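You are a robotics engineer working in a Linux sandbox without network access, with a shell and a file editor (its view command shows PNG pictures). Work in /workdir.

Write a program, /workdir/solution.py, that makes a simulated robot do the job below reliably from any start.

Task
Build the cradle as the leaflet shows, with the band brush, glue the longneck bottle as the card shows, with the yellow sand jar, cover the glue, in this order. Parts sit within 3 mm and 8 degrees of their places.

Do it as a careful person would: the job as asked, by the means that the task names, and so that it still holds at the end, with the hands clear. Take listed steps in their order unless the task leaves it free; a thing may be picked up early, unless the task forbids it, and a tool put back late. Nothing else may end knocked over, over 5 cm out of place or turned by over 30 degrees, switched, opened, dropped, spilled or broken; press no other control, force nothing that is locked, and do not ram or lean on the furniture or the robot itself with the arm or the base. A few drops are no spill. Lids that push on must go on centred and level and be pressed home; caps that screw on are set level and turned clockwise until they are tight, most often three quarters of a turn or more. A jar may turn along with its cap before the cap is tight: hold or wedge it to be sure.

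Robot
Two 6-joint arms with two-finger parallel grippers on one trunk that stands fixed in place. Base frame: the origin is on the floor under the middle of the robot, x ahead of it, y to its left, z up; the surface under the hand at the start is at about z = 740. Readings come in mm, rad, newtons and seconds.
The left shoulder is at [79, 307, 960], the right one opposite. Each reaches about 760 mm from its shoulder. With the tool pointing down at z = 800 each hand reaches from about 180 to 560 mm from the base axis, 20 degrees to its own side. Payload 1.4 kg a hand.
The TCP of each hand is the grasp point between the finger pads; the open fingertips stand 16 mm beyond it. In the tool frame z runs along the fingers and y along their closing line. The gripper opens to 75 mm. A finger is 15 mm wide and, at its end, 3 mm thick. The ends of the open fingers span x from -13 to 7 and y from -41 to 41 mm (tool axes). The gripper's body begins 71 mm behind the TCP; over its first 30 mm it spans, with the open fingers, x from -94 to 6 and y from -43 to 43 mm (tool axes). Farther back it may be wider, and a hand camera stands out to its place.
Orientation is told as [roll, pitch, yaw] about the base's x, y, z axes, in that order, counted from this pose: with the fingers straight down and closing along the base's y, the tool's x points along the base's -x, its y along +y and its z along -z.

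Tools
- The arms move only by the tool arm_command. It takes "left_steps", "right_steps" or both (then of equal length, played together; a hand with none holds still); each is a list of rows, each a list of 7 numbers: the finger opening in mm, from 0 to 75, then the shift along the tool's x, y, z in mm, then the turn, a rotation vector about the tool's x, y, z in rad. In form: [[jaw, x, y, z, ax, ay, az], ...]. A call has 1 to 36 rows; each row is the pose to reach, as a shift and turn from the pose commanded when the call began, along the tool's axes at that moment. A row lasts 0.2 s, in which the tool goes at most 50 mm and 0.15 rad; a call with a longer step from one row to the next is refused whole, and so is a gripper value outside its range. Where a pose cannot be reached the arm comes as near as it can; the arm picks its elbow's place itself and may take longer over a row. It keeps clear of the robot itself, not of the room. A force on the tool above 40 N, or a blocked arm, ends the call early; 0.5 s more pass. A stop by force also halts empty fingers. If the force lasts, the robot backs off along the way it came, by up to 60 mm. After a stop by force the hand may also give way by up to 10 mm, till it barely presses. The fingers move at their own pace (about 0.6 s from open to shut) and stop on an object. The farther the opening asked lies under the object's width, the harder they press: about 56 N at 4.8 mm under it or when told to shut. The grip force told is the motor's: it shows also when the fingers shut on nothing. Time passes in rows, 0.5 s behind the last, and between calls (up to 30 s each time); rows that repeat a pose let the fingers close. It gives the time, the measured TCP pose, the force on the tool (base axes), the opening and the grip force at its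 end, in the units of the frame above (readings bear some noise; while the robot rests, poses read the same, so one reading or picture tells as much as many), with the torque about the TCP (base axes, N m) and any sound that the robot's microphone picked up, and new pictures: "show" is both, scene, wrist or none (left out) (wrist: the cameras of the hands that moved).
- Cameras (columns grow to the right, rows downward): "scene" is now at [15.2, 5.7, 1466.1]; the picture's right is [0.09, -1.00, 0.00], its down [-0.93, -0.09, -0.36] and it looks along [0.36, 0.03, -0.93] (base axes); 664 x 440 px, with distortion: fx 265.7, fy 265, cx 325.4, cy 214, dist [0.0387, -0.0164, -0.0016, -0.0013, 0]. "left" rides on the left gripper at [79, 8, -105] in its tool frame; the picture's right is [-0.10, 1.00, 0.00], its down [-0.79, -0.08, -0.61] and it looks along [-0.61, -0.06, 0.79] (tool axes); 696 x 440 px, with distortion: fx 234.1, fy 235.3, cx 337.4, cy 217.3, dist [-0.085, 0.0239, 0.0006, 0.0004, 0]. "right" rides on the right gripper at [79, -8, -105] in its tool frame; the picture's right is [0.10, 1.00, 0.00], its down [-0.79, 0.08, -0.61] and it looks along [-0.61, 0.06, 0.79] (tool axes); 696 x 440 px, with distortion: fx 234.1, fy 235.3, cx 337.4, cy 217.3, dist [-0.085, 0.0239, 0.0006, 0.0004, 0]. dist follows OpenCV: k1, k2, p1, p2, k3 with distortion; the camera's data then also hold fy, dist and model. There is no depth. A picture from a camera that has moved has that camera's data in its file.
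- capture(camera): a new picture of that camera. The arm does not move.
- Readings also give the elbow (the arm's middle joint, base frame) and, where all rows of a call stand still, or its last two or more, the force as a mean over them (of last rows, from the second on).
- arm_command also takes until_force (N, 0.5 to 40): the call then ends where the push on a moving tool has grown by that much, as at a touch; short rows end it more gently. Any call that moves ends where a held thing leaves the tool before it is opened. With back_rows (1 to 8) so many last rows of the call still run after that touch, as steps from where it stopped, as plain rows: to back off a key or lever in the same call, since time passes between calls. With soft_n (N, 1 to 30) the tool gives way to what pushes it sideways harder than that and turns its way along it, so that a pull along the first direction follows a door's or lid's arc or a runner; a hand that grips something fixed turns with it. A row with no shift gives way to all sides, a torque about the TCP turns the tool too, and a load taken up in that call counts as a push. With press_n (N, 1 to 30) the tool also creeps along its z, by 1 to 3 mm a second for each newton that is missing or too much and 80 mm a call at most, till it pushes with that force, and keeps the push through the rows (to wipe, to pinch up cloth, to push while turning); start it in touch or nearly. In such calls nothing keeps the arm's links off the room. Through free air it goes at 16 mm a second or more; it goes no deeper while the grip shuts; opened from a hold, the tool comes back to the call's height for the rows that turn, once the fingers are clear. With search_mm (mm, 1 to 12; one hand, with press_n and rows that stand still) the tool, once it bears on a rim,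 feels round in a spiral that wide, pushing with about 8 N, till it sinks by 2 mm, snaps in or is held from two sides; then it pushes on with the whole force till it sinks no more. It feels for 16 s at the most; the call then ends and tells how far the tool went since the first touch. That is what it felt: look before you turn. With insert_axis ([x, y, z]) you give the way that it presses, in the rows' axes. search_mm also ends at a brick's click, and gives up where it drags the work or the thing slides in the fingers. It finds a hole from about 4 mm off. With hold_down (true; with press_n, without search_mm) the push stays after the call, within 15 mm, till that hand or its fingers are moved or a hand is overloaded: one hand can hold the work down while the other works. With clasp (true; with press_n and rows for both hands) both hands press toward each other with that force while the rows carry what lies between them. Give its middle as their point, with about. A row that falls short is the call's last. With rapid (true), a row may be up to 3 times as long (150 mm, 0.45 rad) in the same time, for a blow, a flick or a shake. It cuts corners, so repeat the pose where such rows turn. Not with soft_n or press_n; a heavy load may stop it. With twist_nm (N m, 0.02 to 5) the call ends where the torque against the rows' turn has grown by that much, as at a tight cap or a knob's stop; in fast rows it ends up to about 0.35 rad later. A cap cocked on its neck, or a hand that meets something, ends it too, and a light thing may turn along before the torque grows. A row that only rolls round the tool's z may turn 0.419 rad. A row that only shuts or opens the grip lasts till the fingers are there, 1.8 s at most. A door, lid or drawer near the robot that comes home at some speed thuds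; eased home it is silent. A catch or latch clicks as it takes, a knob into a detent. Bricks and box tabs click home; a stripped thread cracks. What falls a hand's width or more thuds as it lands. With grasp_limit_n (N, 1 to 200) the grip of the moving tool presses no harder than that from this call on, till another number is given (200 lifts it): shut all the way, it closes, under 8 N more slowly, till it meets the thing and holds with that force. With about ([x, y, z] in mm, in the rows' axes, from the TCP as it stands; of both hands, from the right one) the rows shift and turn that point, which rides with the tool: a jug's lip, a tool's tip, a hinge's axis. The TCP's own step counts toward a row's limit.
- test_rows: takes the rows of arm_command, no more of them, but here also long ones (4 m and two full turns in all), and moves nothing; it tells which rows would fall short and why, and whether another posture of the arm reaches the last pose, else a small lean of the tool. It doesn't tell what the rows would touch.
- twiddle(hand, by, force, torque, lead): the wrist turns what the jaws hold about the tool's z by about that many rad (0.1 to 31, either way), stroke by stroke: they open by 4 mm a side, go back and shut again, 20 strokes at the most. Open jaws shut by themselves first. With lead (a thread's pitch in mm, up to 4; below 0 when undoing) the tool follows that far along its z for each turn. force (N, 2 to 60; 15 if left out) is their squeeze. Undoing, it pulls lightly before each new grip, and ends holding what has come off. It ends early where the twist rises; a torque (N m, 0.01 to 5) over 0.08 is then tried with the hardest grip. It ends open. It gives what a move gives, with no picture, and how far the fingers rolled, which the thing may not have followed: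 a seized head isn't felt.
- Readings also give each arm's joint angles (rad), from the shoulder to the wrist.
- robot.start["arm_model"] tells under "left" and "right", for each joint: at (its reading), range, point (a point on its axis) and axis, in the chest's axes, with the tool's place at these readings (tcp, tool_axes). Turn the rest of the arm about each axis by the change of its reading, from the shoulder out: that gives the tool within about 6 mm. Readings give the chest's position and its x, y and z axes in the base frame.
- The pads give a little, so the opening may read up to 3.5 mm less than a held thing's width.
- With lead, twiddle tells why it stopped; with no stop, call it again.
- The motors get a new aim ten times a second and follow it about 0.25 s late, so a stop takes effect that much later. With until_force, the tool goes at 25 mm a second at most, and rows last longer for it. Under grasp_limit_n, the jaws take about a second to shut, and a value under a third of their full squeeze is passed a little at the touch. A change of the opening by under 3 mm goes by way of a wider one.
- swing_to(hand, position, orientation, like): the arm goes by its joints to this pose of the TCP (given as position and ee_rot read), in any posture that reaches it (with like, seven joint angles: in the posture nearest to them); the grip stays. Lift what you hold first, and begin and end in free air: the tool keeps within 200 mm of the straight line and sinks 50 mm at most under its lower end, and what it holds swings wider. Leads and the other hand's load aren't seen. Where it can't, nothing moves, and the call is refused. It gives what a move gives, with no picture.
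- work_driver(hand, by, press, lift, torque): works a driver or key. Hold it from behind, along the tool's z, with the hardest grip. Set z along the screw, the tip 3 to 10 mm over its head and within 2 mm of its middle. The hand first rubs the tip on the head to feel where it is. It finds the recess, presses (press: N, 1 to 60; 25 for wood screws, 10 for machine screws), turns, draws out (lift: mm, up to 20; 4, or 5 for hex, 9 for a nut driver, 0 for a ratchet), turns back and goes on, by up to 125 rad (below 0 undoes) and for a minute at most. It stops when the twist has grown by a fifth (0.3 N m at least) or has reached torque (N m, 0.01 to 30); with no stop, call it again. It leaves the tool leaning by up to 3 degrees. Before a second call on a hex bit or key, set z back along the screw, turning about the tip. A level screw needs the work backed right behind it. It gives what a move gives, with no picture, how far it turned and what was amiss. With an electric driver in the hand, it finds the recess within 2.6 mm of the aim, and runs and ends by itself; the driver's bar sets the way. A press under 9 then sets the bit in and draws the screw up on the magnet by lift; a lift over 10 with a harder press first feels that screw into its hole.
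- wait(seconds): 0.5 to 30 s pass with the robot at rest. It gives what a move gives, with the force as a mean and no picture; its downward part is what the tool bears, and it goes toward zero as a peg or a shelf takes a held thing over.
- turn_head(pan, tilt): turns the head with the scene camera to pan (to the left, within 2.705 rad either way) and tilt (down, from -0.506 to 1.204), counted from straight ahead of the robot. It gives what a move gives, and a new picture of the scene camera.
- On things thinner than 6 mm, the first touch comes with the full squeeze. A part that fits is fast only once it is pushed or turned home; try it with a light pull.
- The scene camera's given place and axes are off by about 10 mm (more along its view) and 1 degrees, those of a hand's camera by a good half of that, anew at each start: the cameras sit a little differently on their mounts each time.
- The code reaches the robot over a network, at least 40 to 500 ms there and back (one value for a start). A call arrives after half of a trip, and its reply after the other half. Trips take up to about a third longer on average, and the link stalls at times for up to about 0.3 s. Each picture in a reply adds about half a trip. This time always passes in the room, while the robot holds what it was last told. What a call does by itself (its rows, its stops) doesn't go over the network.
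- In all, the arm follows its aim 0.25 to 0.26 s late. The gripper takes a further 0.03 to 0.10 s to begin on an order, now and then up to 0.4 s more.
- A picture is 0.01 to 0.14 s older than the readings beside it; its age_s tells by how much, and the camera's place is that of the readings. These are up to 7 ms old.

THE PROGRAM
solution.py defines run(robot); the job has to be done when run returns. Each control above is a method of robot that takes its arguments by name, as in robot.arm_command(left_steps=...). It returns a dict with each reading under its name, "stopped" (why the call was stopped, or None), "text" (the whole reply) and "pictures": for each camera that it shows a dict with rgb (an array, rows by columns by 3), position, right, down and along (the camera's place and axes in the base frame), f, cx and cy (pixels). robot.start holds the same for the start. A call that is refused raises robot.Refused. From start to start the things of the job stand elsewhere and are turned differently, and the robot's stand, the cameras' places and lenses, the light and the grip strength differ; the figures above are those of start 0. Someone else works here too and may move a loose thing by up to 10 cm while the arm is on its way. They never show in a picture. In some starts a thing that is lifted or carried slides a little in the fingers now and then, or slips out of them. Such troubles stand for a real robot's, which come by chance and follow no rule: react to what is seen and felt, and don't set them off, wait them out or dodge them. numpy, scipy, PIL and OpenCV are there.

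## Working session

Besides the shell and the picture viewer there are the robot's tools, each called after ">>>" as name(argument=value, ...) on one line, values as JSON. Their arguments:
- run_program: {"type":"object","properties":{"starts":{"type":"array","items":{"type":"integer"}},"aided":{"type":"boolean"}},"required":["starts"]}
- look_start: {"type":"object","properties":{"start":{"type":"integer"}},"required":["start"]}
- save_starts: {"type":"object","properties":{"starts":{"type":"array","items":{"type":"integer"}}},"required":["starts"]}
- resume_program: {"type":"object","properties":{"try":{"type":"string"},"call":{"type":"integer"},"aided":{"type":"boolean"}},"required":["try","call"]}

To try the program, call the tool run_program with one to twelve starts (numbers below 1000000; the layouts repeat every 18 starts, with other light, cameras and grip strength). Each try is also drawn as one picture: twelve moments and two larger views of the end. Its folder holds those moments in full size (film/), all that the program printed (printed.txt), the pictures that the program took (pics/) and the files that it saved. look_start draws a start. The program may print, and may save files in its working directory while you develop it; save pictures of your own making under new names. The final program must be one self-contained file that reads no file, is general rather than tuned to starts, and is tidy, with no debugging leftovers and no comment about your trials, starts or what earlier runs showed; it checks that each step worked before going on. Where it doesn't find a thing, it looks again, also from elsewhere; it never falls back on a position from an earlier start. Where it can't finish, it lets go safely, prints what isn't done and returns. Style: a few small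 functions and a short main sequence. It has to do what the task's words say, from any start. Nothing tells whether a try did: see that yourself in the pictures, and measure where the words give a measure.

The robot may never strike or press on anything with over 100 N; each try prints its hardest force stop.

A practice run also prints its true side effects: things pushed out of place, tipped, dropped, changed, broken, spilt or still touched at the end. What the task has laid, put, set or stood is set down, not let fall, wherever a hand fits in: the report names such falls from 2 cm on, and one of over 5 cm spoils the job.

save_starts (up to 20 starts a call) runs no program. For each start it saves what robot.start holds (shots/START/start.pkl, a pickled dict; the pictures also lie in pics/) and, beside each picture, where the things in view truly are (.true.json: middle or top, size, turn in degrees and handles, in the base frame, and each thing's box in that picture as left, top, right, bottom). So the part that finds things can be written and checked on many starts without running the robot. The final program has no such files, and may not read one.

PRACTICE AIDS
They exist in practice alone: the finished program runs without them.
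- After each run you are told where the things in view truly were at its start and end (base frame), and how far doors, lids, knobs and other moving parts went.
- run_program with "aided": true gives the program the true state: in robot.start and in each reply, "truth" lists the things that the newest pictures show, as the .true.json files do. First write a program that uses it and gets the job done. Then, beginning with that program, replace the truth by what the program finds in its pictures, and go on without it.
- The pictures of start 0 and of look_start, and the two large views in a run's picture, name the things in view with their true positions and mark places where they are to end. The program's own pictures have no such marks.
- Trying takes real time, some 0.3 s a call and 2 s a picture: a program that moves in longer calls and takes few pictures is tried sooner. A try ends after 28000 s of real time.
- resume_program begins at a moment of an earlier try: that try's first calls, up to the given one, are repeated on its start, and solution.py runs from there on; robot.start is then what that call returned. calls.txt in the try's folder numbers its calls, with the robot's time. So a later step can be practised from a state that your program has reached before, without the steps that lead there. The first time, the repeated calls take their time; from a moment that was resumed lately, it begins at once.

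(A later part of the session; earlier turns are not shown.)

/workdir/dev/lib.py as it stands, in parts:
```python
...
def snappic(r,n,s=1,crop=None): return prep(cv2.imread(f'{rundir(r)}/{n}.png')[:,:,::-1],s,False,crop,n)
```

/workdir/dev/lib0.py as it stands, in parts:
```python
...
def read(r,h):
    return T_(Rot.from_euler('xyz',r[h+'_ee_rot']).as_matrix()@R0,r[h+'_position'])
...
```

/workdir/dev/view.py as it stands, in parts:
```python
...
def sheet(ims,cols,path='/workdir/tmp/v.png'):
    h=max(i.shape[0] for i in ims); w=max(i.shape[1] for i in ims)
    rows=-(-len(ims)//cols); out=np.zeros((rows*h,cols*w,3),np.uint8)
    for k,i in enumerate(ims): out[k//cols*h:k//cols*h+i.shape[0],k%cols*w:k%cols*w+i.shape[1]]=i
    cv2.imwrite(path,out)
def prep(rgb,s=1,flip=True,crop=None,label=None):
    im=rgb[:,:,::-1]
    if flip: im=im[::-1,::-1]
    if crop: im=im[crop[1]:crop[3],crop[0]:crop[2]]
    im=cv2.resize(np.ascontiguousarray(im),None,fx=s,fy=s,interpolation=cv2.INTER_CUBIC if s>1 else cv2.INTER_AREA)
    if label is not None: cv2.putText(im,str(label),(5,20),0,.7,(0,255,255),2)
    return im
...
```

```bash
cd /workdir && cat src/e_plan.py src/f_bench.py
```

```text
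# ---------------------------------------------------------------- keeping clear

HAND_BALLS = np.array([(x, y, -80, 20) for x in (-76, -44, -12) for y in (-24, 0, 24)]
                      + [(-44, 0, -120, 38), (-44, 0, -166, 42), (82, 0, -112, 22), (40, 0, -125, 16)], float)
FINGER_CUTS = resample(FINGER, FINGER[:, 0], (-55, -40, -26, -12, -5, 1.5, 8, 15.4))
EYE = np.array([79, 0, -105.0])
PARKED = {"left": shift(230, 390, 975) @ DOWN, "right": shift(230, -470, 975) @ DOWN}


def up(height, pose):
    return shift(z=height) @ pose


def balls_at(pose, balls):
    return np.c_[apply(pose, balls[:, :3]), balls[:, 3]]


def hand_balls(opening):
    rings = np.concatenate([finger_rings(FINGER_CUTS, opening, side) for side in (1, -1)])
    points = np.r_[rings[:, 1:].reshape(-1, 3), rings[:, 2:].mean(1)]
    return np.r_[HAND_BALLS, np.pad(points, ((0, 0), (0, 1)))]


def finger_boxes(opening):
    return np.concatenate([block(back, front, -opening / 2 - outer, opening / 2 + outer, z, z_next).boxes
                           for (z, back, front, _, outer), z_next in zip(FINGER_CUTS, FINGER_CUTS[1:, 0])])


def link_balls(poses):
    elbow, wrist = poses[2:4, :3, 3]
    return np.c_[wrist + np.linspace(0, 1, 5)[:, None] * (elbow - wrist), np.full(5, 48)]


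class Space:
    """What an arm has to keep clear of: the things on the table, the fixtures and the other arm."""

    def __init__(self, arm, ignore=(), opening=None, elbow_room=10):
        self.arm, other = arm, arm.other
        things = [frame for frame in arm.tool.room.frames
                  if isinstance(frame, Thing) and frame.local is not None and frame not in (arm.held, *ignore)]
        bodies = [(thing.solid.boxes, inv(thing.pose)) for thing in things] + [(finger_boxes(other.opening), inv(other.tool.pose))]
        boxes = np.concatenate([boxes for boxes, _ in bodies])
        views = np.array([shift(*-box[0]) @ view for boxes, view in bodies for box in boxes])
        self.turns, self.shifts = views[:, :3, :3].transpose(0, 2, 1), views[:, None, :3, 3]
        self.halves, self.round = boxes[:, 1:2], boxes[:, 2:]
        poses = other.foot.pose @ chain(other.angles)
        self.others = np.r_[link_balls(poses), balls_at(poses[-1], HAND_BALLS)]
        self.balls = hand_balls(arm.opening if opening is None else opening)
        if arm.held and arm.held not in ignore:
            self.balls = np.r_[self.balls, np.pad(apply(arm.held.local, arm.held.solid.points), ((0, 0), (0, 1)))]
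        self.margins = np.full((5 + len(self.balls), len(self.others)), elbow_room)
        self.margins[:5] = self.margins[:, :5] = 60

    def distances(self, points):
        offsets = abs(points @ self.turns + self.shifts)
        offsets = np.where(self.round, norm(offsets * self.round, axis=2, keepdims=True), offsets) - self.halves
        outside = np.sqrt((np.maximum(offsets, 0) ** 2 * (1 - self.round / 2)).sum(2))
        return (outside + np.minimum(offsets.max(2), 0)).min(0)

    def clearance(self, angles):
        poses = self.arm.foot.pose @ chain(angles)
        balls = np.r_[link_balls(poses), balls_at(poses[-1], self.balls)]
        apart = norm(balls[:, None, :3] - self.others[:, :3], axis=2) - self.others[:, 3] - self.margins
        return (np.minimum(self.distances(balls[:, :3]), apart.min(1)) - balls[:, 3]).min()

    def strain(self, *poses):
        """How awkward these poses of the tool are; infinite if one is out of reach or blocked."""
        way = [self.arm.solve(pose) for pose in poses]
        if any(angles is None for angles in way):
            return np.inf
        clearance, leeway = min(map(self.clearance, way)), min(map(self.arm.leeway, way))
        return np.inf if clearance < 0 else 12 / (min(clearance, 20) + 1) + 0.3 / min(leeway, 0.7)

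    def route(self, goal, allowed):
        """A clear way to these joint angles, raised as far as is needed."""
        start = self.arm.angles
        ends = self.clearance(start), self.clearance(goal)
        for attempt in range(150):
            shares = np.array([0, 1]) + RANDOM.uniform(0, 0.35, 2) * (1, -1)
            rises = np.outer(RANDOM.uniform(0.3, 1, 2), (0, -1, 0, 1, 0, 0)) * min(0.03 * attempt, 0.45)
            vias = start + np.outer(shares, goal - start) + rises + RANDOM.normal(size=(2, 6)) * min(0.004 * attempt, 0.3)
            corners = np.array([start, *vias, goal])
            marks = np.r_[0, (abs(np.diff(corners, axis=0)) * (450, 450, 350, 240, 170, 120)).max(1).cumsum()]
            along = np.linspace(0, marks[-1], int(marks[-1] / 15) + 2)
            needs = np.minimum(22, np.minimum(ends[0] + 0.2 * along, ends[1] + 0.2 * along[::-1])) - 3
            way = resample(corners, marks, along)
            if all(self.arm.leeway(angles) > 0 and allowed(self.arm.foot.pose @ chain(angles)[-1])
                   and self.clearance(angles) > need for angles, need in zip(way[1:], needs[1:])):
                return way[1:]
        raise Trouble(f"no clear way for the {self.arm.name} arm")


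def travel(arm, pose, pace=0.8, allowed=lambda pose: True):
    goal = arm.solve(pose, 0.01)
    if goal is None:
        raise Trouble(f"a place is out of the {arm.name} arm's reach")
    if abs(goal - arm.angles).max() > 0.01:
        arm.follow(Space(arm).route(goal, allowed), pace)


def park(arm):
    if norm(arm.tool.place - PARKED[arm.name][:3, 3]) > 25:
        travel(arm, PARKED[arm.name])


def cheapest(options, strain):
    """Of the options, each a cost and a choice, the least sum of cost and strain and its choice."""
    least, best = np.inf, None
    for cost, choice in sorted(options, key=lambda option: option[0]):
        if cost + 1 < least and (total := cost + strain(choice)) < least:
            least, best = total, choice
    return least, best


def easiest(options, strain, what):
    least, best = cheapest(options, strain)
    if best is None:
        raise Trouble(f"found no way to {what}")
    print('  easiest', what, round(least, 2))  # DEBUG
    return best


def face(arm, thing, side=UP, distance=210):
    """Brings the hand's camera to where it sees the thing, as nearly as may be along the line `side`."""
    corners = apply(thing.pose, thing.solid.points)
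    middle, triangles = (corners.min(0) + corners.max(0)) / 2, thing.room.triangles(but=(thing, arm.tool))
    space, options = Space(arm, opening=75, elbow_room=65), []
    for yaw, rise, far in itertools.product(range(0, 360, 20), (25, 40, 60, 80), (0, 50, 100, 160)):
        sight = shift(*middle) @ rz(yaw) @ ry(rise - 90) @ shift(z=distance + far)
        options.append((6 * (1 - abs(sight[:3, 2] @ side)) + far / 80 + RANDOM.random() / 2, sight @ ry(14) @ DOWN @ shift(*-EYE)))

    def strain(pose):
        cost, eye = space.strain(pose, up(-15, pose)), apply(pose, EYE)
        return cost + (cost < np.inf and 5 * hidden(corners - eye, triangles - eye).mean())

    pose = easiest(options, strain, f"see the {thing.name}")
    if not arm.held:
        arm.jaw = 75
    travel(arm, pose)

# ---------------------------------------------------------------- things and their grips

Grip = collections.namedtuple("Grip", "cost pose width opening")
ALONG, ACROSS, ALL_ROUND = (0, 180), (90, -90), range(0, 360, 10)
EITHER_WAY = [np.eye(4), rz(180)]
ROLLED = [rx(roll) for roll in ALL_ROUND]


def grips(place, width, yaws, pitches=range(-40, 41, 10), rolls=(0,), backs=(0,), play=16, cost=0):
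    """Grips down the z axis of a place: rolled about a round thing's axis, pitched about the closing line, drawn back."""
    return [Grip(cost + (pitch / 35) ** 2 + (back - backs[0]) / 2, place @ rx(roll) @ rz(yaw) @ ry(pitch) @ shift(z=back) @ DOWN,
                 width, min(75, width + play)) for roll, yaw, pitch, back in itertools.product(rolls, yaws, pitches, backs)]


def edge_grips(place, width, yaws, back):
    """Grips across a plate that lies on either face."""
    return [grip for side in (90, -90) for grip in grips(place @ ry(side), width, yaws, (-10, 0, 10), backs=(back, back + 2))]


class Thing(Frame):
    """A thing of the job.  It looks the same in all its `twins` poses; `spare` grips only serve to hand it over."""

    def __init__(self, room, name, solid, grips=(), spare=(), twins=EITHER_WAY, weight=0.2, middle=(0, 0, 0)):
        super().__init__(room, name, solid)
        self.grips, self.spare, self.twins, self.weight, self.middle = grips, spare, twins, weight, middle


class Bench:
    """The robot and all things of the job."""

    def __init__(self, robot):
        self.robot, self.room = robot, Room()
        self.arms = self.left, self.right = Arm(robot, self.room, "left", 1), Arm(robot, self.room, "right", -1)
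        self.left.other, self.right.other = self.right, self.left
        self.head = Frame(self.room, "head")
        thing, steep = functools.partial(Thing, self.room), range(-30, 31, 15)
        self.fixtures = thing("fixtures", (block(-200, 155, -430, 430, 0, 897) + block(0, 2000, -2000, 2000, 0, TABLE)).unmarked())
        self.fixtures.assume(None, np.eye(4), np.zeros(6))
        self.parts_tray, self.bottle_tray = thing("parts tray", tray(149.5)), thing("bottle tray", tray(80))
        self.bed = thing("bed", BED, grips(shift(-3.5, 0, 8), 30, ACROSS, range(-20, 21, 10), play=8), weight=4, middle=(-4, 0, -8))
        self.cheeks = [thing("cheek", CHEEK, grips(shift(z=31), 9, ACROSS),
                             edge_grips(shift(0, 32, 21), 41.7, ACROSS, 12) + edge_grips(shift(0, -32, 21), 41.7, ACROSS, 12)) for _ in range(2)]
        self.rollers = [thing("roller", ROLLER, grips(shift(), 22, ALONG, steep, ALL_ROUND, (3, 7, 10)),
                              twins=[way @ roll for way in EITHER_WAY for roll in ROLLED], weight=0.4) for _ in range(2)]
        self.pan = thing("pan", PAN, [grip for way in EITHER_WAY for grip in grips(way @ shift(30.4, 0, 22), 1.5, ACROSS) + grips(way @ shift(0, 51.4, 22), 1.5, ALONG)],
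                         grips(rx(180), 62, ACROSS), weight=0.4)
        self.guard = thing("guard", GUARD, grips(shift(z=72), 5, ACROSS), edge_grips(shift(z=30), 74.2, ALONG, 14))
        self.fork = thing("fork", FORK, grips(shift(z=42), 9, ACROSS), edge_grips(shift(z=20), 59.6, ALONG, 12))
        self.stop = thing("end stop", STOP, grips(shift(z=70), 10, ACROSS), edge_grips(shift(z=30), 47.4, ALONG, 12))
        self.bottle = thing("bottle", BOTTLE, grips(shift(90), 60, ALONG, steep, ALL_ROUND), twins=ROLLED, weight=2, middle=(95, 0, 0))
        by_hub = grips(shift(23.5), 23.6, [0], (-15, -30), ALL_ROUND, (6, 9)) + grips(shift(32), 23.6, [180], (10, 0, -15), ALL_ROUND, (6, 9))
        by_knob = grips(shift(63, 27.2), 13.6, [0], (0, 15, 30), ALL_ROUND, (0, 10))
        self.crank = thing("crank", CRANK, by_hub + by_knob, by_hub + by_knob, ROLLED)
        self.brush = thing("brush", BRUSH, grips(shift(-6), 7.6, [0], [25], ALL_ROUND, (3, 14.5)), twins=ROLLED)
        self.glue_jar = thing("glue jar", GLUE_JAR)
        self.sand_jar = thing("sand jar", SAND_JAR)
```

```bash
cd /workdir && cat src/g_handle.py src/i_build.py
```

```text
# ---------------------------------------------------------------- handling things

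SLIDE = np.array([2.5, 0.3, 5, 1 * DEG, 3 * DEG, 1 * DEG])


def slant(pose):
    """The cost of a pose of the tool whose closing line is not level."""
    return 6 * pose[2, 1] ** 2 + 9 * (pose[2, 2] > -0.2)


def near_things(arm, thing):
    """The thing and those that rest on the same support within sight."""
    support = thing.parent if isinstance(thing.parent, Thing) else thing
    return [thing] + [other for other in thing.room.frames if other is not thing and support in (other, other.parent)
                      and norm(other.place - arm.tool.place) < 260]


def refit(thing, pictures, doubt, about=None):
    """Fits a thing that has most likely stayed where it was, but may have moved by about `doubt`; tells if it was seen."""
    room = thing.room
    start = best = room.state()
    most = 0
    for moved, order in ((0, 1), (1, 1), (1, -1)):
        room.restore(start)
        thing.doubt(doubt * max(moved, 0.1), about)
        share = np.mean([picture.fit(thing) for picture in pictures[::order]]) - 0.06 * moved
        if share > most:
            most, best = share, room.state()
        if most > 0.75:
            break
    room.restore(best)
    return most > 0


def placing(arm, thing, seats, lift):
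    """A function that tells for a grip the strain at the handiest of these seats."""
    space = functools.cache(lambda width: Space(arm, [thing], width + 10))

    def strain(grip):
        options = [(slant(pose), pose) for pose in seats @ grip.pose if slant(pose) < 3]
        return cheapest(options, lambda pose: space(grip.width).strain(up(7, pose), up(lift, pose)))[0]
    return strain


def gripping(arm, thing, grips, onward, lift):
    """The options of these grips and their strain, with the strain of what follows."""
    space = functools.cache(lambda opening: Space(arm, [thing] * (thing.solid is BED), opening))
    pose, lying = thing.pose, thing is not arm.other.held

    def strain(grip):
        tool = pose @ grip.pose
        cost = space(grip.opening).strain(tool, tool @ shift(z=-50), up(lift, tool))
        return cost + (cost < np.inf and onward(grip))
    return [(grip.cost + cost, grip) for grip in grips if (cost := lying * slant(pose @ grip.pose)) < 3], strain


def grasp(arm, thing, grips, onward=lambda grip: 0, lift=0):
    """Shuts the fingers on a thing, looking at it on the way."""
    def choose():
        return easiest(*gripping(arm, thing, grips, onward, lift), f"grip the {thing.name}")

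    grip, arm.jaw = choose(), 75
    views = [(-rise / 5, up(rise, thing.pose @ grip.pose @ shift(z=-50))) for rise in (0, 20, 40)]
    travel(arm, easiest(views, Space(arm, opening=75).strain, f"come near the {thing.name}"))
    picture = arm.look()
    picture.fit(*near_things(arm, thing))
    if not refit(thing, [picture], spread(4, 2, 2, 4)):
        raise Trouble(f"the {thing.name} is not where it was")
    grip = choose()
    arm.jaw = grip.opening
    travel(arm, thing.pose @ grip.pose @ shift(z=-45))
    if not arm.look().fit(thing):
        raise Trouble(f"the {thing.name} is not where it was")
    arm.slide(thing.pose @ grip.pose @ shift(z=-35), thing.pose @ grip.pose, pace=0.15)
    arm.look().fit(thing)
    arm.trim(thing.pose @ grip.pose, loose=arm.tool.pose[:3, 2], within=0.9)
    arm.grip(0, grasp_limit_n=50)
    if abs(arm.opening - grip.width + 1) > 4:
        raise Trouble(f"missed the {thing.name}")


def take(arm, thing):
    thing.attach(arm.tool)
    thing.doubt(spread(1, 1, 1, 1.5), arm.tool)
    arm.held = thing


def pick(arm, thing, grips, onward, lift):
    grasp(arm, thing, grips, onward, lift)
    take(arm, thing)
    arm.slide(up(lift, arm.tool.pose))


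def let_go(arm, back=45):
    """Stops pushing, opens the fingers and draws them back."""
    arm.follow([arm.angles])
    arm.held, arm.jaw = None, min(75, arm.opening + 13)
    arm.send(arm.steps([arm.angles] * 4))
    arm.slide(arm.tool.pose @ shift(z=-back), pace=0.3)


def release(arm, support):
    arm.held.attach(support)
    arm.held.doubt(spread(1.5, 3, 2, 1.5))
    let_go(arm)


def hand_over(giver, onward):
    """Passes the held thing to the other hand in the air."""
    thing, taker, readings, space = giver.held, giver.other, giver.joints.readings, Space(giver)
    costs = {id(grip): onward(grip) for grip in thing.grips}
    useful = [grip._replace(cost=grip.cost + costs[id(grip)]) for grip in thing.grips if costs[id(grip)] < np.inf]

    def strain(pose):
        cost = space.strain(pose, pose @ shift(z=-60))
        if cost < np.inf:
            giver.joints.readings = giver.solve(pose) - giver.joints.local
            cost += cheapest(*gripping(taker, thing, useful, lambda grip: 0, 0))[0]
            giver.joints.readings = readings
        return cost

    offers = [(0, shift(410, 0, 980) @ rz(-giver.side * way) @ ry(-lean) @ rz(spin) @ DOWN)
              for way in (50, 90) for lean in (50, 80) for spin in range(-135, 136, 45)]
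    travel(giver, easiest(offers, strain, f"hand the {thing.name} over"))
    thing.doubt(SLIDE / 2, giver.tool)
    grasp(taker, thing, useful)
    take(taker, thing)
    let_go(giver, 55)
    park(giver)


def fetch(thing, seats, *arms, lift=35):
    """Gets the thing into one of these hands, held so that it can go to one of the seats; returns that arm."""
    for arm in arms:
        if arm.held is thing:
            return arm
    onward = {arm: placing(arm, thing, np.array(seats), lift) for arm in arms}
    plans = [(0, (arm, thing.grips, onward[arm])) for arm in arms] + [(15, (arm.other, thing.spare, lambda grip: 0)) for arm in arms]
    if arms[0].other.held is thing:
        arm, grips = arms[0].other, thing.spare
    else:
        arm, grips, then = easiest(plans, lambda plan: cheapest(*gripping(plan[0], thing, *plan[1:], lift))[0], f"pick the {thing.name} up")
        pick(arm, thing, grips, then, lift)
    if grips is thing.grips:
        return arm
    hand_over(arm, onward[arm.other])
    return arm.other


def measure(arm, support):
    """Finds where the held thing is against its support, from both hands' cameras."""
    pictures = [arm.look(), arm.other.look()]
    if not refit(support, pictures, spread(3, 0.1, 0.1, 1)):
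        raise Trouble(f"the {support.name} is not where it was")
    if not refit(arm.held, pictures, SLIDE, arm.tool):
        raise Trouble(f"the {arm.held.name} is not seen in the hand")


def bring(arm, support, seats, hover):
    """Carries the held thing near the handiest of its seats, with the other hand watching; returns that seat."""
    thing, grip = arm.held, inv(arm.held.local)
    space, base = Space(arm, [thing], arm.opening + 10), support.pose
    seat = easiest([(slant(base @ seat @ grip), seat) for seat in seats],
                   lambda seat: space.strain(base @ hover @ seat @ grip, up(7, base @ seat @ grip)), f"bring the {thing.name}")
    travel(arm, base @ hover @ seat @ grip)
    face(arm.other, thing, arm.tool.pose[:3, 1])
    return seat

# ---------------------------------------------------------------- building the cradle

ROLLER_WAY = [shift(z=27), shift(-4, 0, 27) @ ry(6), shift(-4, 0, 19) @ ry(6), shift(1, 0, 19) @ ry(6), shift(1, 0, 15), shift(z=15)]
BOTTLE_WAY = [shift(4, 0, 22), shift(4, 0, 8), shift(2, 0, 6)]
BOTTLE_SEAT = shift(-128.6, 0, 53)
CRANK_SEAT = shift(213.3)


def bed_way(arm, goal):
    """Poses of the held bed from where it is to the goal, as low over the table as the other things allow."""
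    bed, space = arm.held, Space(arm)
    start, rim = np.r_[bed.place[:2], heading(bed.pose[:, 0])], BED.points[BED.points[:, 2] < -1]
    turns = wrapped(heading(goal[:, 0]) - start[2])
    for attempt in range(900):
        lift = (4, 20, 36)[attempt // 300]
        corners = np.linspace(start, np.r_[goal[:2, 3], start[2] + turns - attempt % 2 * np.copysign(360, turns)], 5)
        corners[1:-1] += (RANDOM.normal(size=3) + 0.5 * RANDOM.normal(size=(3, 3))) * (40, 20, 15) * min(1, attempt % 300 / 40)
        poses = [shift(x, y, TABLE + 16 + lift) @ rz(yaw) for x, y, yaw in resample(corners, range(5), np.linspace(0, 4, 41))]
        if all(arm.solve(pose @ inv(bed.local)) is not None and space.distances(apply(pose, rim)).min() > min(lift - 1, 8)
               for pose in poses[2:]):
            print('   bed way', attempt)  # DEBUG
            return poses
    raise Trouble("no room to turn the bed")


def set_bed(bench, goal):
    bed = bench.bed
    arm = fetch(bed, [goal], *bench.arms, lift=4)
    arm.slide(*[pose @ inv(bed.local) for pose in bed_way(arm, goal)], pace=0.5)
    arm.press(goal @ inv(bed.local), (0, 0, 0), -4 * UP)
    release(arm, None)
    bed.assume(None, shift(*bed.place[:2], TABLE + 16) @ rz(heading(bed.pose[:, 0])), spread(4, 0.05, 0.02, 2))
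    if not arm.look().fit(bed):
        raise Trouble("the bed is not where it was set down")


def sink(arm, bed, seat, half):
    """Sets the held part's foot, of this half size, into its slot: one corner first, then along to the slot's end, then down."""
    thing = arm.held
    camera, grip = apply(inv(thing.pose), [arm.camera.place, arm.tool.place])
    way = np.sign(np.where(abs(grip) > 25, -grip, camera) * half)
    corner, axes = way * half, (bed.pose @ seat)[:3, :3]
    slopes = way * 5 / (2 * np.array(half) - 5) / DEG
    tilt = shift(*corner) @ rx(-slopes[1]) @ ry(slopes[0]) @ shift(*-corner)

    def goal(height, inset=0, tilt=tilt):
        return bed.pose @ seat @ shift(*(height * UP - inset * way)) @ tilt @ inv(thing.local)

    def press(pose, force, point, height):
        for shake in (None, 4 * axes[:, 0]):
            arm.press(pose, apply(thing.local, (0, 0, 0)), axes @ force, shake)
            print('   press', height, apply(inv(bed.pose @ seat) @ thing.pose, point) - point, rel(bed.pose @ seat, thing.pose))  # DEBUG
            if apply(inv(bed.pose @ seat) @ thing.pose, point)[2] < height:
                break

    arm.slide(goal(17, 5))
    measure(arm, bed)
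    arm.trim(goal(14, 5), apply(thing.local, corner))
    print('   trim', rel(goal(14, 5) @ thing.local, thing.pose))  # DEBUG
    press(goal(4, 5), -1.5 * UP, corner, 7)
    press(goal(3, -1), 1.5 * (way - UP), -corner, 8.5)
    press(goal(0, 0, np.eye(4)), 0.5 * way - 2.5 * UP, np.zeros(3), 2)


def lay(arm, bed, seat, way):
    """Lays the held round thing into its bearings, by way of these offsets along the bed's axes."""
    thing, middle = arm.held, seat[:3, 3]

    def goal(offset=np.eye(4)):
        return bed.pose @ shift(*middle) @ offset @ shift(*-middle) @ seat @ inv(thing.local)

    arm.slide(goal(way[0]))
    measure(arm, bed)
    arm.trim(goal(way[0]))
    arm.slide(*map(goal, way[1:]), pace=0.06)
    arm.trim(goal(way[-1]))
    print('   trim', rel(goal(way[-1]) @ thing.local, thing.pose))  # DEBUG
    arm.slide(goal(), pace=0.06)
    if (inv(bed.pose) @ thing.pose)[2, 3] > middle[2] + 3:
        arm.press(goal(), (0, 0, 0), -1.5 * UP)
    print('   down', rel(goal() @ thing.local, thing.pose))  # DEBUG


def sits(thing, seat, within):
    """Whether the thing is this close to its seat, in any of its twin poses."""
    ends = thing.solid.points * ((1, 0, 0) if len(thing.twins) > 2 else 1)
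    return norm(apply(thing.pose, ends) - apply(seat, ends), axis=1).mean() < within


def set_part(bench, thing, seat, put, how):
    """Puts a part into its seat in the bed and checks that it sits."""
    bed, lift = bench.bed, 55 if thing is bench.bottle else 38
    seats = seat @ thing.twins
    arm = fetch(thing, bed.pose @ seats, *bench.arms, lift=lift)
    seat = bring(arm, bed, seats, shift(4, 0, lift))
    measure(arm, bed)
    put(arm, bed, seat, how)
    if not sits(thing, bed.pose @ seat, 6):
        raise Trouble(f"the {thing.name} did not go home")
    release(arm, bed)
    pictures = [arm.other.look(), arm.look()]
    refit(bed, pictures, spread(3, 0.1, 0.1, 1))
    thing.assume(bed, seat, spread(0.5, 0.3, 1, 0.5))
    if not (refit(thing, pictures, spread(3, 5, 4, 3), bed) and sits(thing, bed.pose @ seat, 3)):
        raise Trouble(f"the {thing.name} does not sit in its place")
    print('   sits', rel(bed.pose @ seat, thing.pose))  # DEBUG


def press_crank(arm, bottle, seat):
    """Pushes the held crank into the bottle, which the other hand holds against it; tells if it clicked."""
    crank, holder, axis = arm.held, arm.other, bottle.pose[:3, 0]
    tip = crank.local[:3, 3]

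    def goal(out):
        return bottle.pose @ shift(out) @ seat @ inv(crank.local)

    arm.slide(goal(17), pace=0.06)
    arm.trim(goal(17), tip, axis, 0.5)
    print('   trim', rel(bottle.pose @ seat, crank.pose))  # DEBUG
    arm.slide(goal(4), pace=0.05)
    print('   in', rel(bottle.pose @ seat, crank.pose), tr('crank', 'longn'))  # DEBUG
    if (inv(bottle.pose @ seat) @ crank.pose)[0, 3] > 10:
        return False
    home, hold = arm.straight(goal(0), goal(0))[-1:] * 3, [holder.angles] * 3
    for force in np.arange(2, 15, 1.5):
        reply = arm.send(arm.steps(home, (tip, -force * axis)), holder.steps(hold, ((0, 0, 0), (force + 1) * axis - 3 * UP)))
        print('   push', force, rel(bottle.pose @ seat, crank.pose), tr('crank', 'longn', 'stop'))  # DEBUG
        if reply.get("heard") in ("snap", "click"):
            break
    arm.send(arm.steps(home), holder.steps(hold))
    return reply.get("heard") in ("snap", "click")


def set_crank(bench):
    bed, bottle, crank = bench.bed, bench.bottle, bench.crank
    seats = CRANK_SEAT @ crank.twins
    arm = fetch(crank, bottle.pose @ seats, bench.left)
    seat = bring(arm, bottle, seats, shift(35))
    measure(arm, bed)
    arm.slide(bottle.pose @ shift(24) @ seat @ inv(crank.local))
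    measure(arm, bed)
    grasp(arm.other, bottle, grips(shift(95), 60, [0], (-15, -25), ALL_ROUND))
    checkpoint(bench, 'crank')  # DEBUG
    for _ in range(3):
        measure(arm, bottle)
        if press_crank(arm, bottle, seat):
            break
        arm.slide(bottle.pose @ shift(24) @ seat @ inv(crank.local))
    else:
        raise Trouble("the crank did not click")
    release(arm, bottle)
    let_go(arm.other)
```

```bash
cd /workdir && cat dev/build.sh dev/debug.py dev/e5.py dev/e6.py dev/tail.sh dev/lib.py
```

```text
#!/bin/bash
# build.sh            -> final program ; build.sh debug [experiment.py] -> with the harness
cd /workdir
if [ -z "$1" ]; then for f in src/*.py; do cat $f; echo; done | grep -v '# DEBUG' > solution.py
else (for f in src/*.py; do cat $f; echo; done; cat dev/debug.py $2) > solution.py; fi
python3 -c "exec(open('solution.py').read())" && wc -l solution.py

# ======================================================= DEBUG
import pickle, os, time, sys, traceback
np.set_printoptions(suppress=True, linewidth=200, precision=2)
LOG=[]; NFIT=[0]; TRUTH={}
NAMES={'bed':'cradle bed','cheek':'roller cheek','roller':'rubber roller','end stop':'end stop','fork':'neck fork','pan':'catch pan','guard':'sand guard','bottle':'longneck bottle','crank':'crank cork','brush':'band brush','sand jar':'yellow sand jar','glue jar':'glue jar','parts tray':'cradle parts tray','bottle tray':'bottle and brush tray'}
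CENTRE={'bed':(0,0,-8),'cheek':(0,0,21),'roller':(0,0,0),'end stop':(0,0,43),'fork':(0,0,34.5),'pan':(0,0,11),'guard':(0,0,48),'bottle':(114,0,0),'crank':(37,12,0),'brush':(0,0,0),'sand jar':(0,0,39),'glue jar':(0,0,47),'parts tray':(0,0,21),'bottle tray':(0,0,21)}
class Spy:
    def __init__(s,robot): s._r=robot; s.start=robot.start; s.Refused=robot.Refused; s.n=0; s.t=robot.start.get('time_s',0); s.keep(robot.start,'start',{}); globals()['SPY']=s
    def keep(s,r,name,k):
        s.t=r.get('time_s',s.t)
        if r.get('truth'): TRUTH['now']=r['truth']
        LOG.append(dict({a:b for a,b in r.items() if a!='pictures'},call=name,args=k,n=s.n))
        extra={a:b for a,b in r.items() if not a.startswith(('left_','right_','chest','head','left joints','right joints')) and a not in('time_s','text','pictures','truth') and b}
        if extra and name!='start': print(f'   [{s.n} t={s.t:.0f}]',name,extra)
    def __getattr__(s,name):
        f=getattr(s._r,name)
        def g(**k):
            s.n+=1; r=f(**k); s.keep(r,name,k); return r
        return g
def truth_error(thing):
    if thing.name not in NAMES: return ''
    c=apply(thing.pose,CENTRE[thing.name]); T=[np.array(t['centre'])-c for t in TRUTH.get('now',[]) if t['name']==NAMES[thing.name]]
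    return min(T,key=norm).round(1) if T else ''
def draw(pic,name,label=''):
    s=2; im=cv2.resize(np.ascontiguousarray(pic.rgb[:,:,::-1]),None,fx=s,fy=s,interpolation=cv2.INTER_CUBIC)
    if getattr(pic,'last',None):
        for p,g,c in zip(*pic.last[:3]): cv2.circle(im,tuple(np.int32(((p+.5)*s-.5)*8)),7,(0,255,0) if c>.3 and abs(g)<1 else (255,0,255),-1,cv2.LINE_AA,3)
    if pic.camera.name=='camera': im=np.ascontiguousarray(im[::-1,::-1])
    cv2.imwrite(name,im,[cv2.IMWRITE_JPEG_QUALITY,88])
_fit=Picture.fit
def fit(self,*things,**k):
    t=time.process_time(); self.last=None; rel=inv(self.camera.pose)@things[0].pose
    r=_fit(self,*things,**k); NFIT[0]+=1
    d=to_step(inv(rel)@inv(self.camera.pose)@things[0].pose); d[3:]/=DEG
    print(f'  fit{NFIT[0]} [{SPY.n} t={SPY.t:.0f}]','+'.join(t.name for t in things[:2]),len(things),f'{self.last[3]:.2f}' if self.last else None,'' if r else 'FAIL','moved',d.round(1),'truth',truth_error(things[0]))
    draw(self,f'fit{NFIT[0]:03d}.jpg'); return r
Picture.fit=fit
_send=Arm.send
def send(self,aims,beside=None,**k):
    m0=self.motors.copy(); r=_send(self,aims,beside,**k)
    LOG[-1].update(hand=self.name,aims=np.array(aims),before=m0,motors=self.motors.copy(),wanted=getattr(self,'wanted',None),sense=getattr(self,'sense',None),held=self.held and self.held.name,tool=self.tool.pose,caller=[f.name for f in traceback.extract_stack()[-6:-1]])
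    return r
Arm.send=send
def rel(a,b):
    d=to_step(inv(a)@b); d[3:]/=DEG; return d.round(2)
def from_truth(b):
    T={t['name']:t for t in TRUTH['now']}
    def P(n,z): t=T[NAMES[n]]; return shift(t['centre'][0]+2,t['centre'][1]-2,z)@rz(t['yaw'])
    sp=spread(4,.05,.02,1.5)
    b.bed.assume(None,P('bed',756),sp); b.parts_tray.assume(None,P('parts tray',740),sp); b.bottle_tray.assume(None,P('bottle tray',740),sp)
    b.glue_jar.assume(None,P('glue jar',740),sp); b.sand_jar.assume(None,P('sand jar',740),sp); b.pan.assume(None,P('pan',T['catch pan']['centre'][2]-11),sp)
    b.crank.assume(None,P('crank',T['crank cork']['centre'][2])@rz(-90)@shift(-37,-12,0),spread(4,2,5,5))
    for th,L in zip([*b.cheeks,b.stop,b.fork,b.guard,*b.rollers],[shift(-95,75,6),shift(-40,75,6),shift(15,75,6),shift(75,75,6),shift(-62,-2,6)@rz(90),shift(-62,-105,22),shift(-62,-50,22)]): th.assume(b.parts_tray,L,spread(.5,.2,.5,.5))
    b.bottle.assume(b.bottle_tray,shift(-116,28,39),spread(.7,.3,.3,.3)); b.brush.assume(b.bottle_tray,shift(-42.4,-45,25.3),spread(.7,.3,.7,.3))
def checkpoint(b,name):
    F=b.room.frames
    st=dict(cov=b.room.covariance,frames=[(f.name,f.local,F.index(f.parent) if f.parent else None) for f in F],arms=[dict(aim=a.aim,jaw=a.jaw,friction=a.friction,readings=a.joints.readings,held=F.index(a.held) if a.held else None) for a in (b.left,b.right)],extra={k:v for k,v in b.__dict__.items() if isinstance(v,(np.ndarray,float,int))})
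    pickle.dump(st,open(f'ck_{name}.pkl','wb')); print('CHECKPOINT',name,'call',SPY.n,'t',SPY.t)
def restore(b,path):
    st=pickle.load(open(path,'rb')); F=b.room.frames; n=len(st['cov']); b.room.covariance[:n,:n]=st['cov']; b.__dict__.update(st['extra'])
    for f,(n,l,p) in zip(F,st['frames']): assert f.name==n; f.local=l; f.parent=None if p is None else F[p]
    for a,s in zip((b.left,b.right),st['arms']): a.aim,a.jaw,a.friction,a.joints.readings=s['aim'],s['jaw'],s['friction'],s['readings']; a.held=None if s['held'] is None else F[s['held']]
_run=globals().get('run')
def run(robot):
    so=sys.stdout
    if not globals().get('FAKE'): sys.stdout=open('out.txt','w',buffering=1)
    try: (globals().get('experiment') or _run)(Spy(robot))
    except Exception: traceback.print_exc(file=sys.stdout)
    finally: pickle.dump(LOG,open('log.pkl','wb')); print('END calls',SPY.n,'t',SPY.t,'cpu',round(time.process_time())); sys.stdout=so
def tr(*names): return [(t['name'][:9],t['centre'],t.get('yaw')) for t in TRUTH['now'] if any(n in t['name'] for n in names)]
def snap(arm,name):
    p=arm.look(); cv2.imwrite(name+'.png',p.rgb[::-1,::-1,::-1]); return p
def experiment(robot):
    b=Bench(robot); L=b.left; R=b.right; bed=b.bed
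    def parks():
        for a in b.arms: a.jaw=75; park(a)
    parks()
    for a in b.arms: a.look().fit(a.tool)
    robot.turn_head(pan=0,tilt=1.1); from_truth(b)
    set_bed(b,shift(395,15,756)@rz(57))
    for th,loc,half in [(b.cheeks[0],shift(-117.6,0,-10),(0,34.5,0)),(b.cheeks[1],shift(-24.6,0,-10),(0,34.5,0)),(b.rollers[1],shift(-71.1,-24,19.7),None),(b.rollers[0],shift(-71.1,24,19.7),None),(b.pan,shift(42.1,0,-10),(31,52,0)),(b.stop,shift(-136.6,0,-10),(0,15.5,0)),(b.fork,shift(89.1,0,-10),(0,23.7,0)),(b.guard,shift(42.1,62.1,-10)@rz(90),(0,37,0)),(b.bottle,BOTTLE_SEAT,None)]:
        parks(); print('=====',th.name,round(time.process_time())); checkpoint(b,th.name); set_part(b,th,loc,half)
    parks(); checkpoint(b,'laid'); set_crank(b); parks(); checkpoint(b,'built')
def experiment(robot):
    b=Bench(robot); L=b.left; R=b.right; bed=b.bed
    restore(b,'/workdir/runs/013_start23/ck_built.pkl')
    th=b.crank
    def knob():
        k=apply(inv(bed.pose)@b.crank.pose,(61,27.2,0))-(0,0,53); return k,np.arctan2(k[1],k[2])/DEG
    def true_angle():
        c=[t['centre'] for t in TRUTH['now'] if t['name']=='crank cork']
        if c: k=(np.array(c[0])-(383,24,809))@rz(56)[:3,:3]; return k.round(1),round(np.arctan2(k[1],k[2])/DEG)
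    k,a0=knob(); print('knob',k,a0,true_angle())
    pose=lambda a,ry_=27.2,rz_=27.2: bed.pose@shift(k[0]+4,ry_*np.sin(a*DEG),53+rz_*np.cos(a*DEG))@ry(25)@DOWN
    L.jaw=32; travel(L,pose(a0)@shift(z=-50)); L.look().fit(th,bed); k,a0=knob(); print('knob',k,a0,true_angle())
    L.slide(pose(a0)); L.look().fit(th,bed); L.trim(pose(a0)); L.grip(17)
    a=a0
    for i in range(8):
        b_=round(a/90+1)*90
        L.slide(*[pose(x,32,29) for x in np.linspace(a,b_,10)[1:]],pace=.2); a=b_
        snap(L,f'turn{i}'); print('turn',a,true_angle(),tr('longneck','fork'))
    checkpoint(b,'caged')
    th=b.brush; jar=b.glue_jar
    def upright(p,yaw,lean): return shift(*p)@rz(yaw)@ry(lean)@ry(-90)@shift(91.5)
    dip=lambda h: upright(jar.place+(0,0,h),0,15)
    fetch(th,[dip(130)],R); print('in hand',rel(np.eye(4),th.local),R.opening); R.look().fit(th)
    travel(R,dip(120)@inv(th.local)); p=snap(R,'dip0'); p.fit(jar,need=.3); p.fit(th,need=.3)
    for i,h in enumerate((80,70,60)):
        R.slide(dip(h)@inv(th.local)); snap(R,f'dip{2*i+1}'); R.slide(dip(110)@inv(th.local)); snap(R,f'dip{2*i+2}')
    checkpoint(b,'dipped')
    spot=lambda x,h: upright(apply(bed.pose,(x,0,53+16.5+h)),40,15)@inv(th.local)
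    travel(R,spot(35,25)); R.look().fit(bed); tip=apply(th.local,(-91.5,0,0))
    checkpoint(b,'over')
    for i,h in enumerate((6,3,0,-2,-4)):
        R.slide(spot(35,h)); R.trim(spot(35,h),tip); snap(R,f'touchR{i}'); snap(L,f'touchL{i}'); print(h,apply(inv(bed.pose)@R.tool.pose,tip)-(0,0,69.5),R.reply['right_wrist_force'],tr('band b'))
    checkpoint(b,'touch')
    for i in range(4):
        L.slide(*[pose(x,32,29) for x in np.linspace(a,a+90,10)[1:]],pace=.2); a+=90
        snap(L,f'paintL{i}'); snap(R,f'paintR{i}'); print('turn',a,true_angle())
    R.slide(spot(38,30)); snap(L,'endL'); snap(R,'endR')
#!/bin/bash
# tail.sh run start pattern|N : compact log
f=$(ls -d /workdir/runs/$(printf %03d $1)_start$2)/out.txt
if [[ $3 =~ ^[0-9]+$ ]]; then grep -v '^ *[~^]\|^  File\|^Traceback\|^    [a-z]\|easiest' $f | tail -n $3; else sed -n "/$3/,${4:-\$}p" $f | grep -v '^ *[~^]\|^  File\|^Traceback\|^    [a-z]\|easiest'; fi | sed 's/  */ /g; s/\[ /[/g; s/\.0\b//g; s/\. / /g; s/-0\b\([^.]\)/0\1/g; s/ t=[0-9]*//; s/ moved//; s/truth/T/; s/np.float64//g' | cut -c1-230
import sys; sys.path.insert(0,'/workdir/dev')
from view import *
import json
exec(''.join(open(f).read()+'\n' for f in sorted(glob.glob('/workdir/src/*.py'))))
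np.set_printoptions(suppress=True,precision=1,linewidth=200)
def fitpic(r,i,s=1,crop=None): return prep(cv2.imread(f'{rundir(r)}/fit{i:03d}.jpg')[:,:,::-1],s/2,False,crop and [2*c for c in crop],i)
def snappic(r,n,s=1,crop=None): return prep(cv2.imread(f'{rundir(r)}/{n}.png')[:,:,::-1],s,False,crop,n)
```

```bash
cd /workdir && cat dev/view.py dev/fake.py dev/fake_more.py; ls runs; ls runs/014*| head -80
```

```text
import pickle, numpy as np, cv2, sys, glob
import os
if os.path.exists("/workdir/tmp/v.png"): os.remove("/workdir/tmp/v.png")
def rundir(run):
    a=str(run).split(":"); return sorted(glob.glob(f"/workdir/runs/{int(a[0]):03d}_*"+("t"+a[1] if len(a)>1 else "")))[0]
def load(run):
    return pickle.load(open(rundir(run)+'/log.pkl','rb'))
def pics(run):
    return [(c,p,r) for r in load(run) for c,p in r.get('pictures',{}).items()]
def sheet(ims,cols,path='/workdir/tmp/v.png'):
    h=max(i.shape[0] for i in ims); w=max(i.shape[1] for i in ims)
    rows=-(-len(ims)//cols); out=np.zeros((rows*h,cols*w,3),np.uint8)
    for k,i in enumerate(ims): out[k//cols*h:k//cols*h+i.shape[0],k%cols*w:k%cols*w+i.shape[1]]=i
    cv2.imwrite(path,out)
def prep(rgb,s=1,flip=True,crop=None,label=None):
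    im=rgb[:,:,::-1]
    if flip: im=im[::-1,::-1]
    if crop: im=im[crop[1]:crop[3],crop[0]:crop[2]]
    im=cv2.resize(np.ascontiguousarray(im),None,fx=s,fy=s,interpolation=cv2.INTER_CUBIC if s>1 else cv2.INTER_AREA)
    if label is not None: cv2.putText(im,str(label),(5,20),0,.7,(0,255,255),2)
    return im
if __name__=='__main__':
    P=pics(sys.argv[1]); idx=eval(sys.argv[2]); s=float(sys.argv[3]); cols=int(sys.argv[4]); crop=eval(sys.argv[5]) if len(sys.argv)>5 else None
    print(len(P))
    sheet([prep(P[i][1]['rgb'],s,P[i][0]!='scene',crop,i) for i in idx],cols)
COL=[(255,0,0),(0,150,0),(0,0,255),(0,160,200),(200,0,200),(160,160,0),(0,0,0)]
def plot(series,title='',w=420,h=280,line=True):
    im=np.full((h,w,3),255,np.uint8)
    X=np.concatenate([np.asarray(s[0],float) for s in series]); Y=np.concatenate([np.asarray(s[1],float) for s in series])
    x0,x1,y0,y1=np.nanmin(X),np.nanmax(X)+1e-9,np.nanmin(Y),np.nanmax(Y)+1e-9
    f=lambda x,y:(int(45+(x-x0)/(x1-x0)*(w-55)),int(h-20-(y-y0)/(y1-y0)*(h-40)))
    for t in np.linspace(0,1,5):
        x=x0+t*(x1-x0); y=y0+t*(y1-y0)
        cv2.line(im,f(x,y0),f(x,y1),(225,)*3); cv2.line(im,f(x0,y),f(x1,y),(225,)*3)
        cv2.putText(im,f'{x:.4g}',(f(x,y0)[0]-20,h-5),0,.35,(0,0,0)); cv2.putText(im,f'{y:.4g}',(0,f(x0,y)[1]+3),0,.35,(0,0,0))
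    for k,(xs,ys) in enumerate(series):
        P=[f(x,y) for x,y in zip(xs,ys) if np.isfinite(y)]
        for p in P: cv2.circle(im,p,2,COL[k%7],-1)
        if line: cv2.polylines(im,[np.array(P)],False,COL[k%7],1,cv2.LINE_AA)
    cv2.putText(im,title,(50,14),0,.45,(0,0,0))
    return im
def Kof(p): return np.array([[p['f'],0,p['cx']],[0,p['fy'],p['cy']],[0,0,1]])
def camT(p):
    T=np.eye(4); u,_,v=np.linalg.svd(np.c_[p['right'],p['down'],p['along']]); T[:3,:3]=u@v; T[:3,3]=p['position']; return T
def proj(p,X):
    x,y=X[...,0]/X[...,2],X[...,1]/X[...,2]; k1,k2,p1,p2,_=p['dist']; r=x*x+y*y; g=1+k1*r+k2*r*r
    return np.stack([p['f']*(x*g+2*p1*x*y+p2*(r+2*x*x))+p['cx'],p['fy']*(y*g+p1*(r+2*y*y)+2*p2*x*y)+p['cy']],-1)
def rect(p,T,xr,yr,s=6,grid=10,gamma=1):
    "T: plane frame in camera; returns ortho picture"
    xs=np.arange(xr[0],xr[1],1/s); ys=np.arange(yr[1],yr[0],-1/s); X,Y=np.meshgrid(xs,ys)
    uv=proj(p,X[...,None]*T[:3,0]+Y[...,None]*T[:3,1]+T[:3,3]).astype(np.float32)
    im=cv2.remap(np.ascontiguousarray(p['rgb'][:,:,::-1]),uv[...,0],uv[...,1],cv2.INTER_CUBIC)
    im=((im/255.)**gamma*255).astype(np.uint8)
    if not grid: return im
    ov=im.copy()
    for x in range(int(np.ceil(xr[0]/grid))*grid,int(xr[1]),grid):
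        u=int(round((x-xr[0])*s)); cv2.line(ov,(u,0),(u,len(ys)),(255,255,0)); cv2.putText(ov,str(x),(u+1,10),0,.35,(0,255,255)); cv2.putText(im,str(x),(u+1,10),0,.35,(0,255,255))
    for y in range(int(np.ceil(yr[0]/grid))*grid,int(yr[1]),grid):
        v=int(round((yr[1]-y)*s)); cv2.line(ov,(0,v),(len(xs),v),(255,255,0)); cv2.putText(ov,str(y),(0,v-2),0,.35,(0,255,255)); cv2.putText(im,str(y),(0,v-2),0,.35,(0,255,255))
    return cv2.addWeighted(im,.7,ov,.3,0)
"""kinematic stand-in: python3 dev/fake.py layouts..."""
import sys,json,pickle,os
src=open('/workdir/solution.py').read(); os.makedirs('/workdir/tmp/fake',exist_ok=True); os.chdir('/workdir/tmp/fake')
exec(src)
class Fake:
    Refused=RuntimeError
    def __init__(s,n):
        s.start=pickle.load(open(f'/workdir/shots/{n}/start.pkl','rb')); s.pics=s.start['pictures']; s.t=0
        T=json.load(open(f'/workdir/tmp/true{n}.json'))
        if n==15: T.append(dict(name='bottle and brush tray',centre=[569,-419,761],yaw=-91))
        s.truth=s.start['truth']=T; s.cmd={}; s.m={}; s.w={}
        for h,side in(('left',1),('right',-1)):
            q=s.start[h+'_joint angles']; s.cmd[h]=np.array([-side*q[0],q[1],q[3]-np.pi/2,q[4]-np.pi/2,side*(q[5]-np.pi/2),side*q[6]]); s.m[h]=s.cmd[h].copy(); s.w[h]=75
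    def reply(s):
        r=dict(stopped=None,text='',pictures=s.pics,time_s=s.t,truth=s.truth)
        for h,side in(('left',1),('right',-1)):
            a=s.m[h]; r[h+'_joint angles']=[-side*a[0],a[1],0,a[2]+np.pi/2,a[3]+np.pi/2,side*a[4]+np.pi/2,side*a[5]]; r[h+'_gripper_width']=s.w[h]; r[h+'_wrist_force']=[0,0,0]
        return r
    def arm_command(s,**k):
        for h in('left','right'):
            rows=k.get(h+'_steps')
            if not rows: continue
            arm=getattr(BENCH,h); assert len(rows)<=36; O=P=chain(s.cmd[h])[-1]
            for row in rows:
                Q=O@from_step(row[1:]); d=to_step(inv(P)@Q); assert norm(d[:3])<=50 and norm(d[3:])<=.15,d; P=Q
                s.cmd[h]=unchain(Q); c=s.cmd[h]-arm.give(s.cmd[h],None); s.m[h]=np.clip(s.m[h],c-FRICTION[0],c+FRICTION[1])
            assert 0<=row[0]<=75
            if row[0]>0: s.w[h]=row[0]
            elif 'grasp_limit_n' in k:
                near=sorted((norm(inv(t.pose)[:3]@arm.tool.pose[:,3]-g.pose[:3,3]),g.width) for t in BENCH.room.frames if getattr(t,'grips',None) and t.local is not None and norm(t.place-arm.tool.place)<150 for g in [*t.grips,*t.spare])
                s.w[h]=near[0][1] if near and near[0][0]<6 else 0
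            n=len(rows)
        s.t+=.2*n+.75
        return s.reply()
    def swing_to(s,hand,position,orientation):
        P=shift(*position); P[:3,:3]=Rotation.from_euler('xyz',orientation).as_matrix(); s.cmd[hand]=unchain(shift(-60,-300 if hand=='left' else 300,-900)@P@DOWN); s.t+=1; return s.reply()
    def turn_head(s,**k): return s.reply()
    capture=wait=turn_head
_bi=Bench.__init__
def bi(self,robot): globals()['BENCH']=self; _bi(self,robot)
Bench.__init__=bi
def pinit(self,camera,data):
    self.camera,self.room,self.rgb=camera,camera.room,data['rgb']; self.focus=np.array([data['f']]*2); self.centre=np.array([data['cx'],data['cy']]); self.lens=np.array(data['dist']); self.size=np.array(self.rgb.shape[1::-1])
Picture.__init__=pinit; Picture.fit=lambda *a,**k:1.0
FAKE=True
if os.path.exists('/workdir/dev/fake_more.py'): exec(open('/workdir/dev/fake_more.py').read())
for n in sys.argv[1:]:
    print('######## layout',n); LOG.clear(); run(Fake(int(n)))
_restore=restore
def restore(b,path):
    _restore(b,path); F=SPY._r
    for a in (b.left,b.right): F.cmd[a.name]=a.aim.copy(); F.m[a.name]=a.joints.readings.copy()
_give=Arm.give
Arm.give=lambda self,angles,push:_give(self,angles,None)
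_ac=Fake.arm_command
def ac(s,**k):
    r=_ac(s,**k)
    if k.get('left_steps') and k.get('right_steps') and BENCH.left.held is BENCH.crank: r['heard']='snap'
    return r
Fake.arm_command=ac
002_start1
003_start1
004_start1
005_start1
006_start1
006_start19
006_start37
007_start2
007_start22
007_start27
007_start3
007_start35
007_start43
008_start23
008_start41
008_start5
008_start59
009_start23
009_start5
010_start23
010_start41
010_start5
011_start1
011_start23
011_start5
012_start23
013_start17
013_start19
013_start23
013_start5
013_start6
014_start23
calls.txt
ck_caged.pkl
ck_dipped.pkl
ck_over.pkl
ck_touch.pkl
dip0.png
dip1.png
dip2.png
dip3.png
dip4.png
dip5.png
dip6.png
endL.png
endR.png
film
film.png
fit001.jpg
fit002.jpg
fit003.jpg
fit004.jpg
fit005.jpg
fit006.jpg
fit007.jpg
fit008.jpg
fit009.jpg
fit010.jpg
log.pkl
out.txt
paintL0.png
paintL1.png
paintL2.png
paintL3.png
paintR0.png
paintR1.png
paintR2.png
paintR3.png
pics
printed.txt
solution.py
touchL0.png
touchL1.png
touchL2.png
touchL3.png
touchL4.png
touchR0.png
touchR1.png
touchR2.png
touchR3.png
touchR4.png
turn0.png
turn1.png
turn2.png
turn3.png
turn4.png
turn5.png
turn6.png
turn7.png
```

View /workdir/start0/pics/000_scene.png

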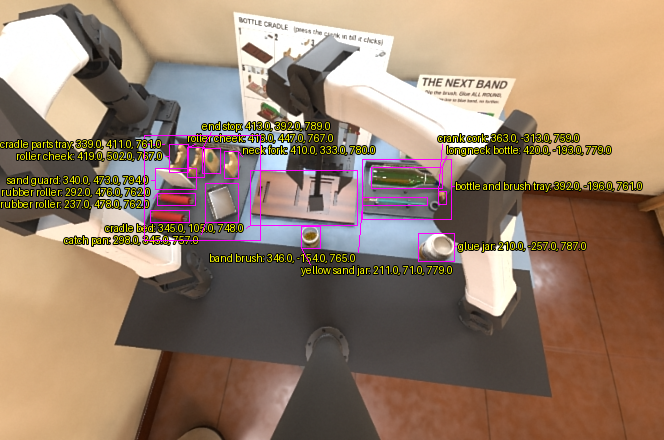

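```bash
cd /workdir && python3 -c "
exec(open('dev/lib.py').read())
sheet([snappic(14,'turn0'),snappic(14,'touchR2'),snappic(14,'touchL2'),prep(cv2.imread(sorted(glob.glob('runs/014_start23/film/*'))[-3])[:,:,::-1],1,False)],2)
"; ls runs/014_start23/film
```

```text
00_0s.png
01_39s.png
02_63s.png
03_98s.png
04_150s.png
05_192s.png
06_276s.png
07_347s.png
08_483s.png
09_661s.png
10_735s.png
11_855s.png
```

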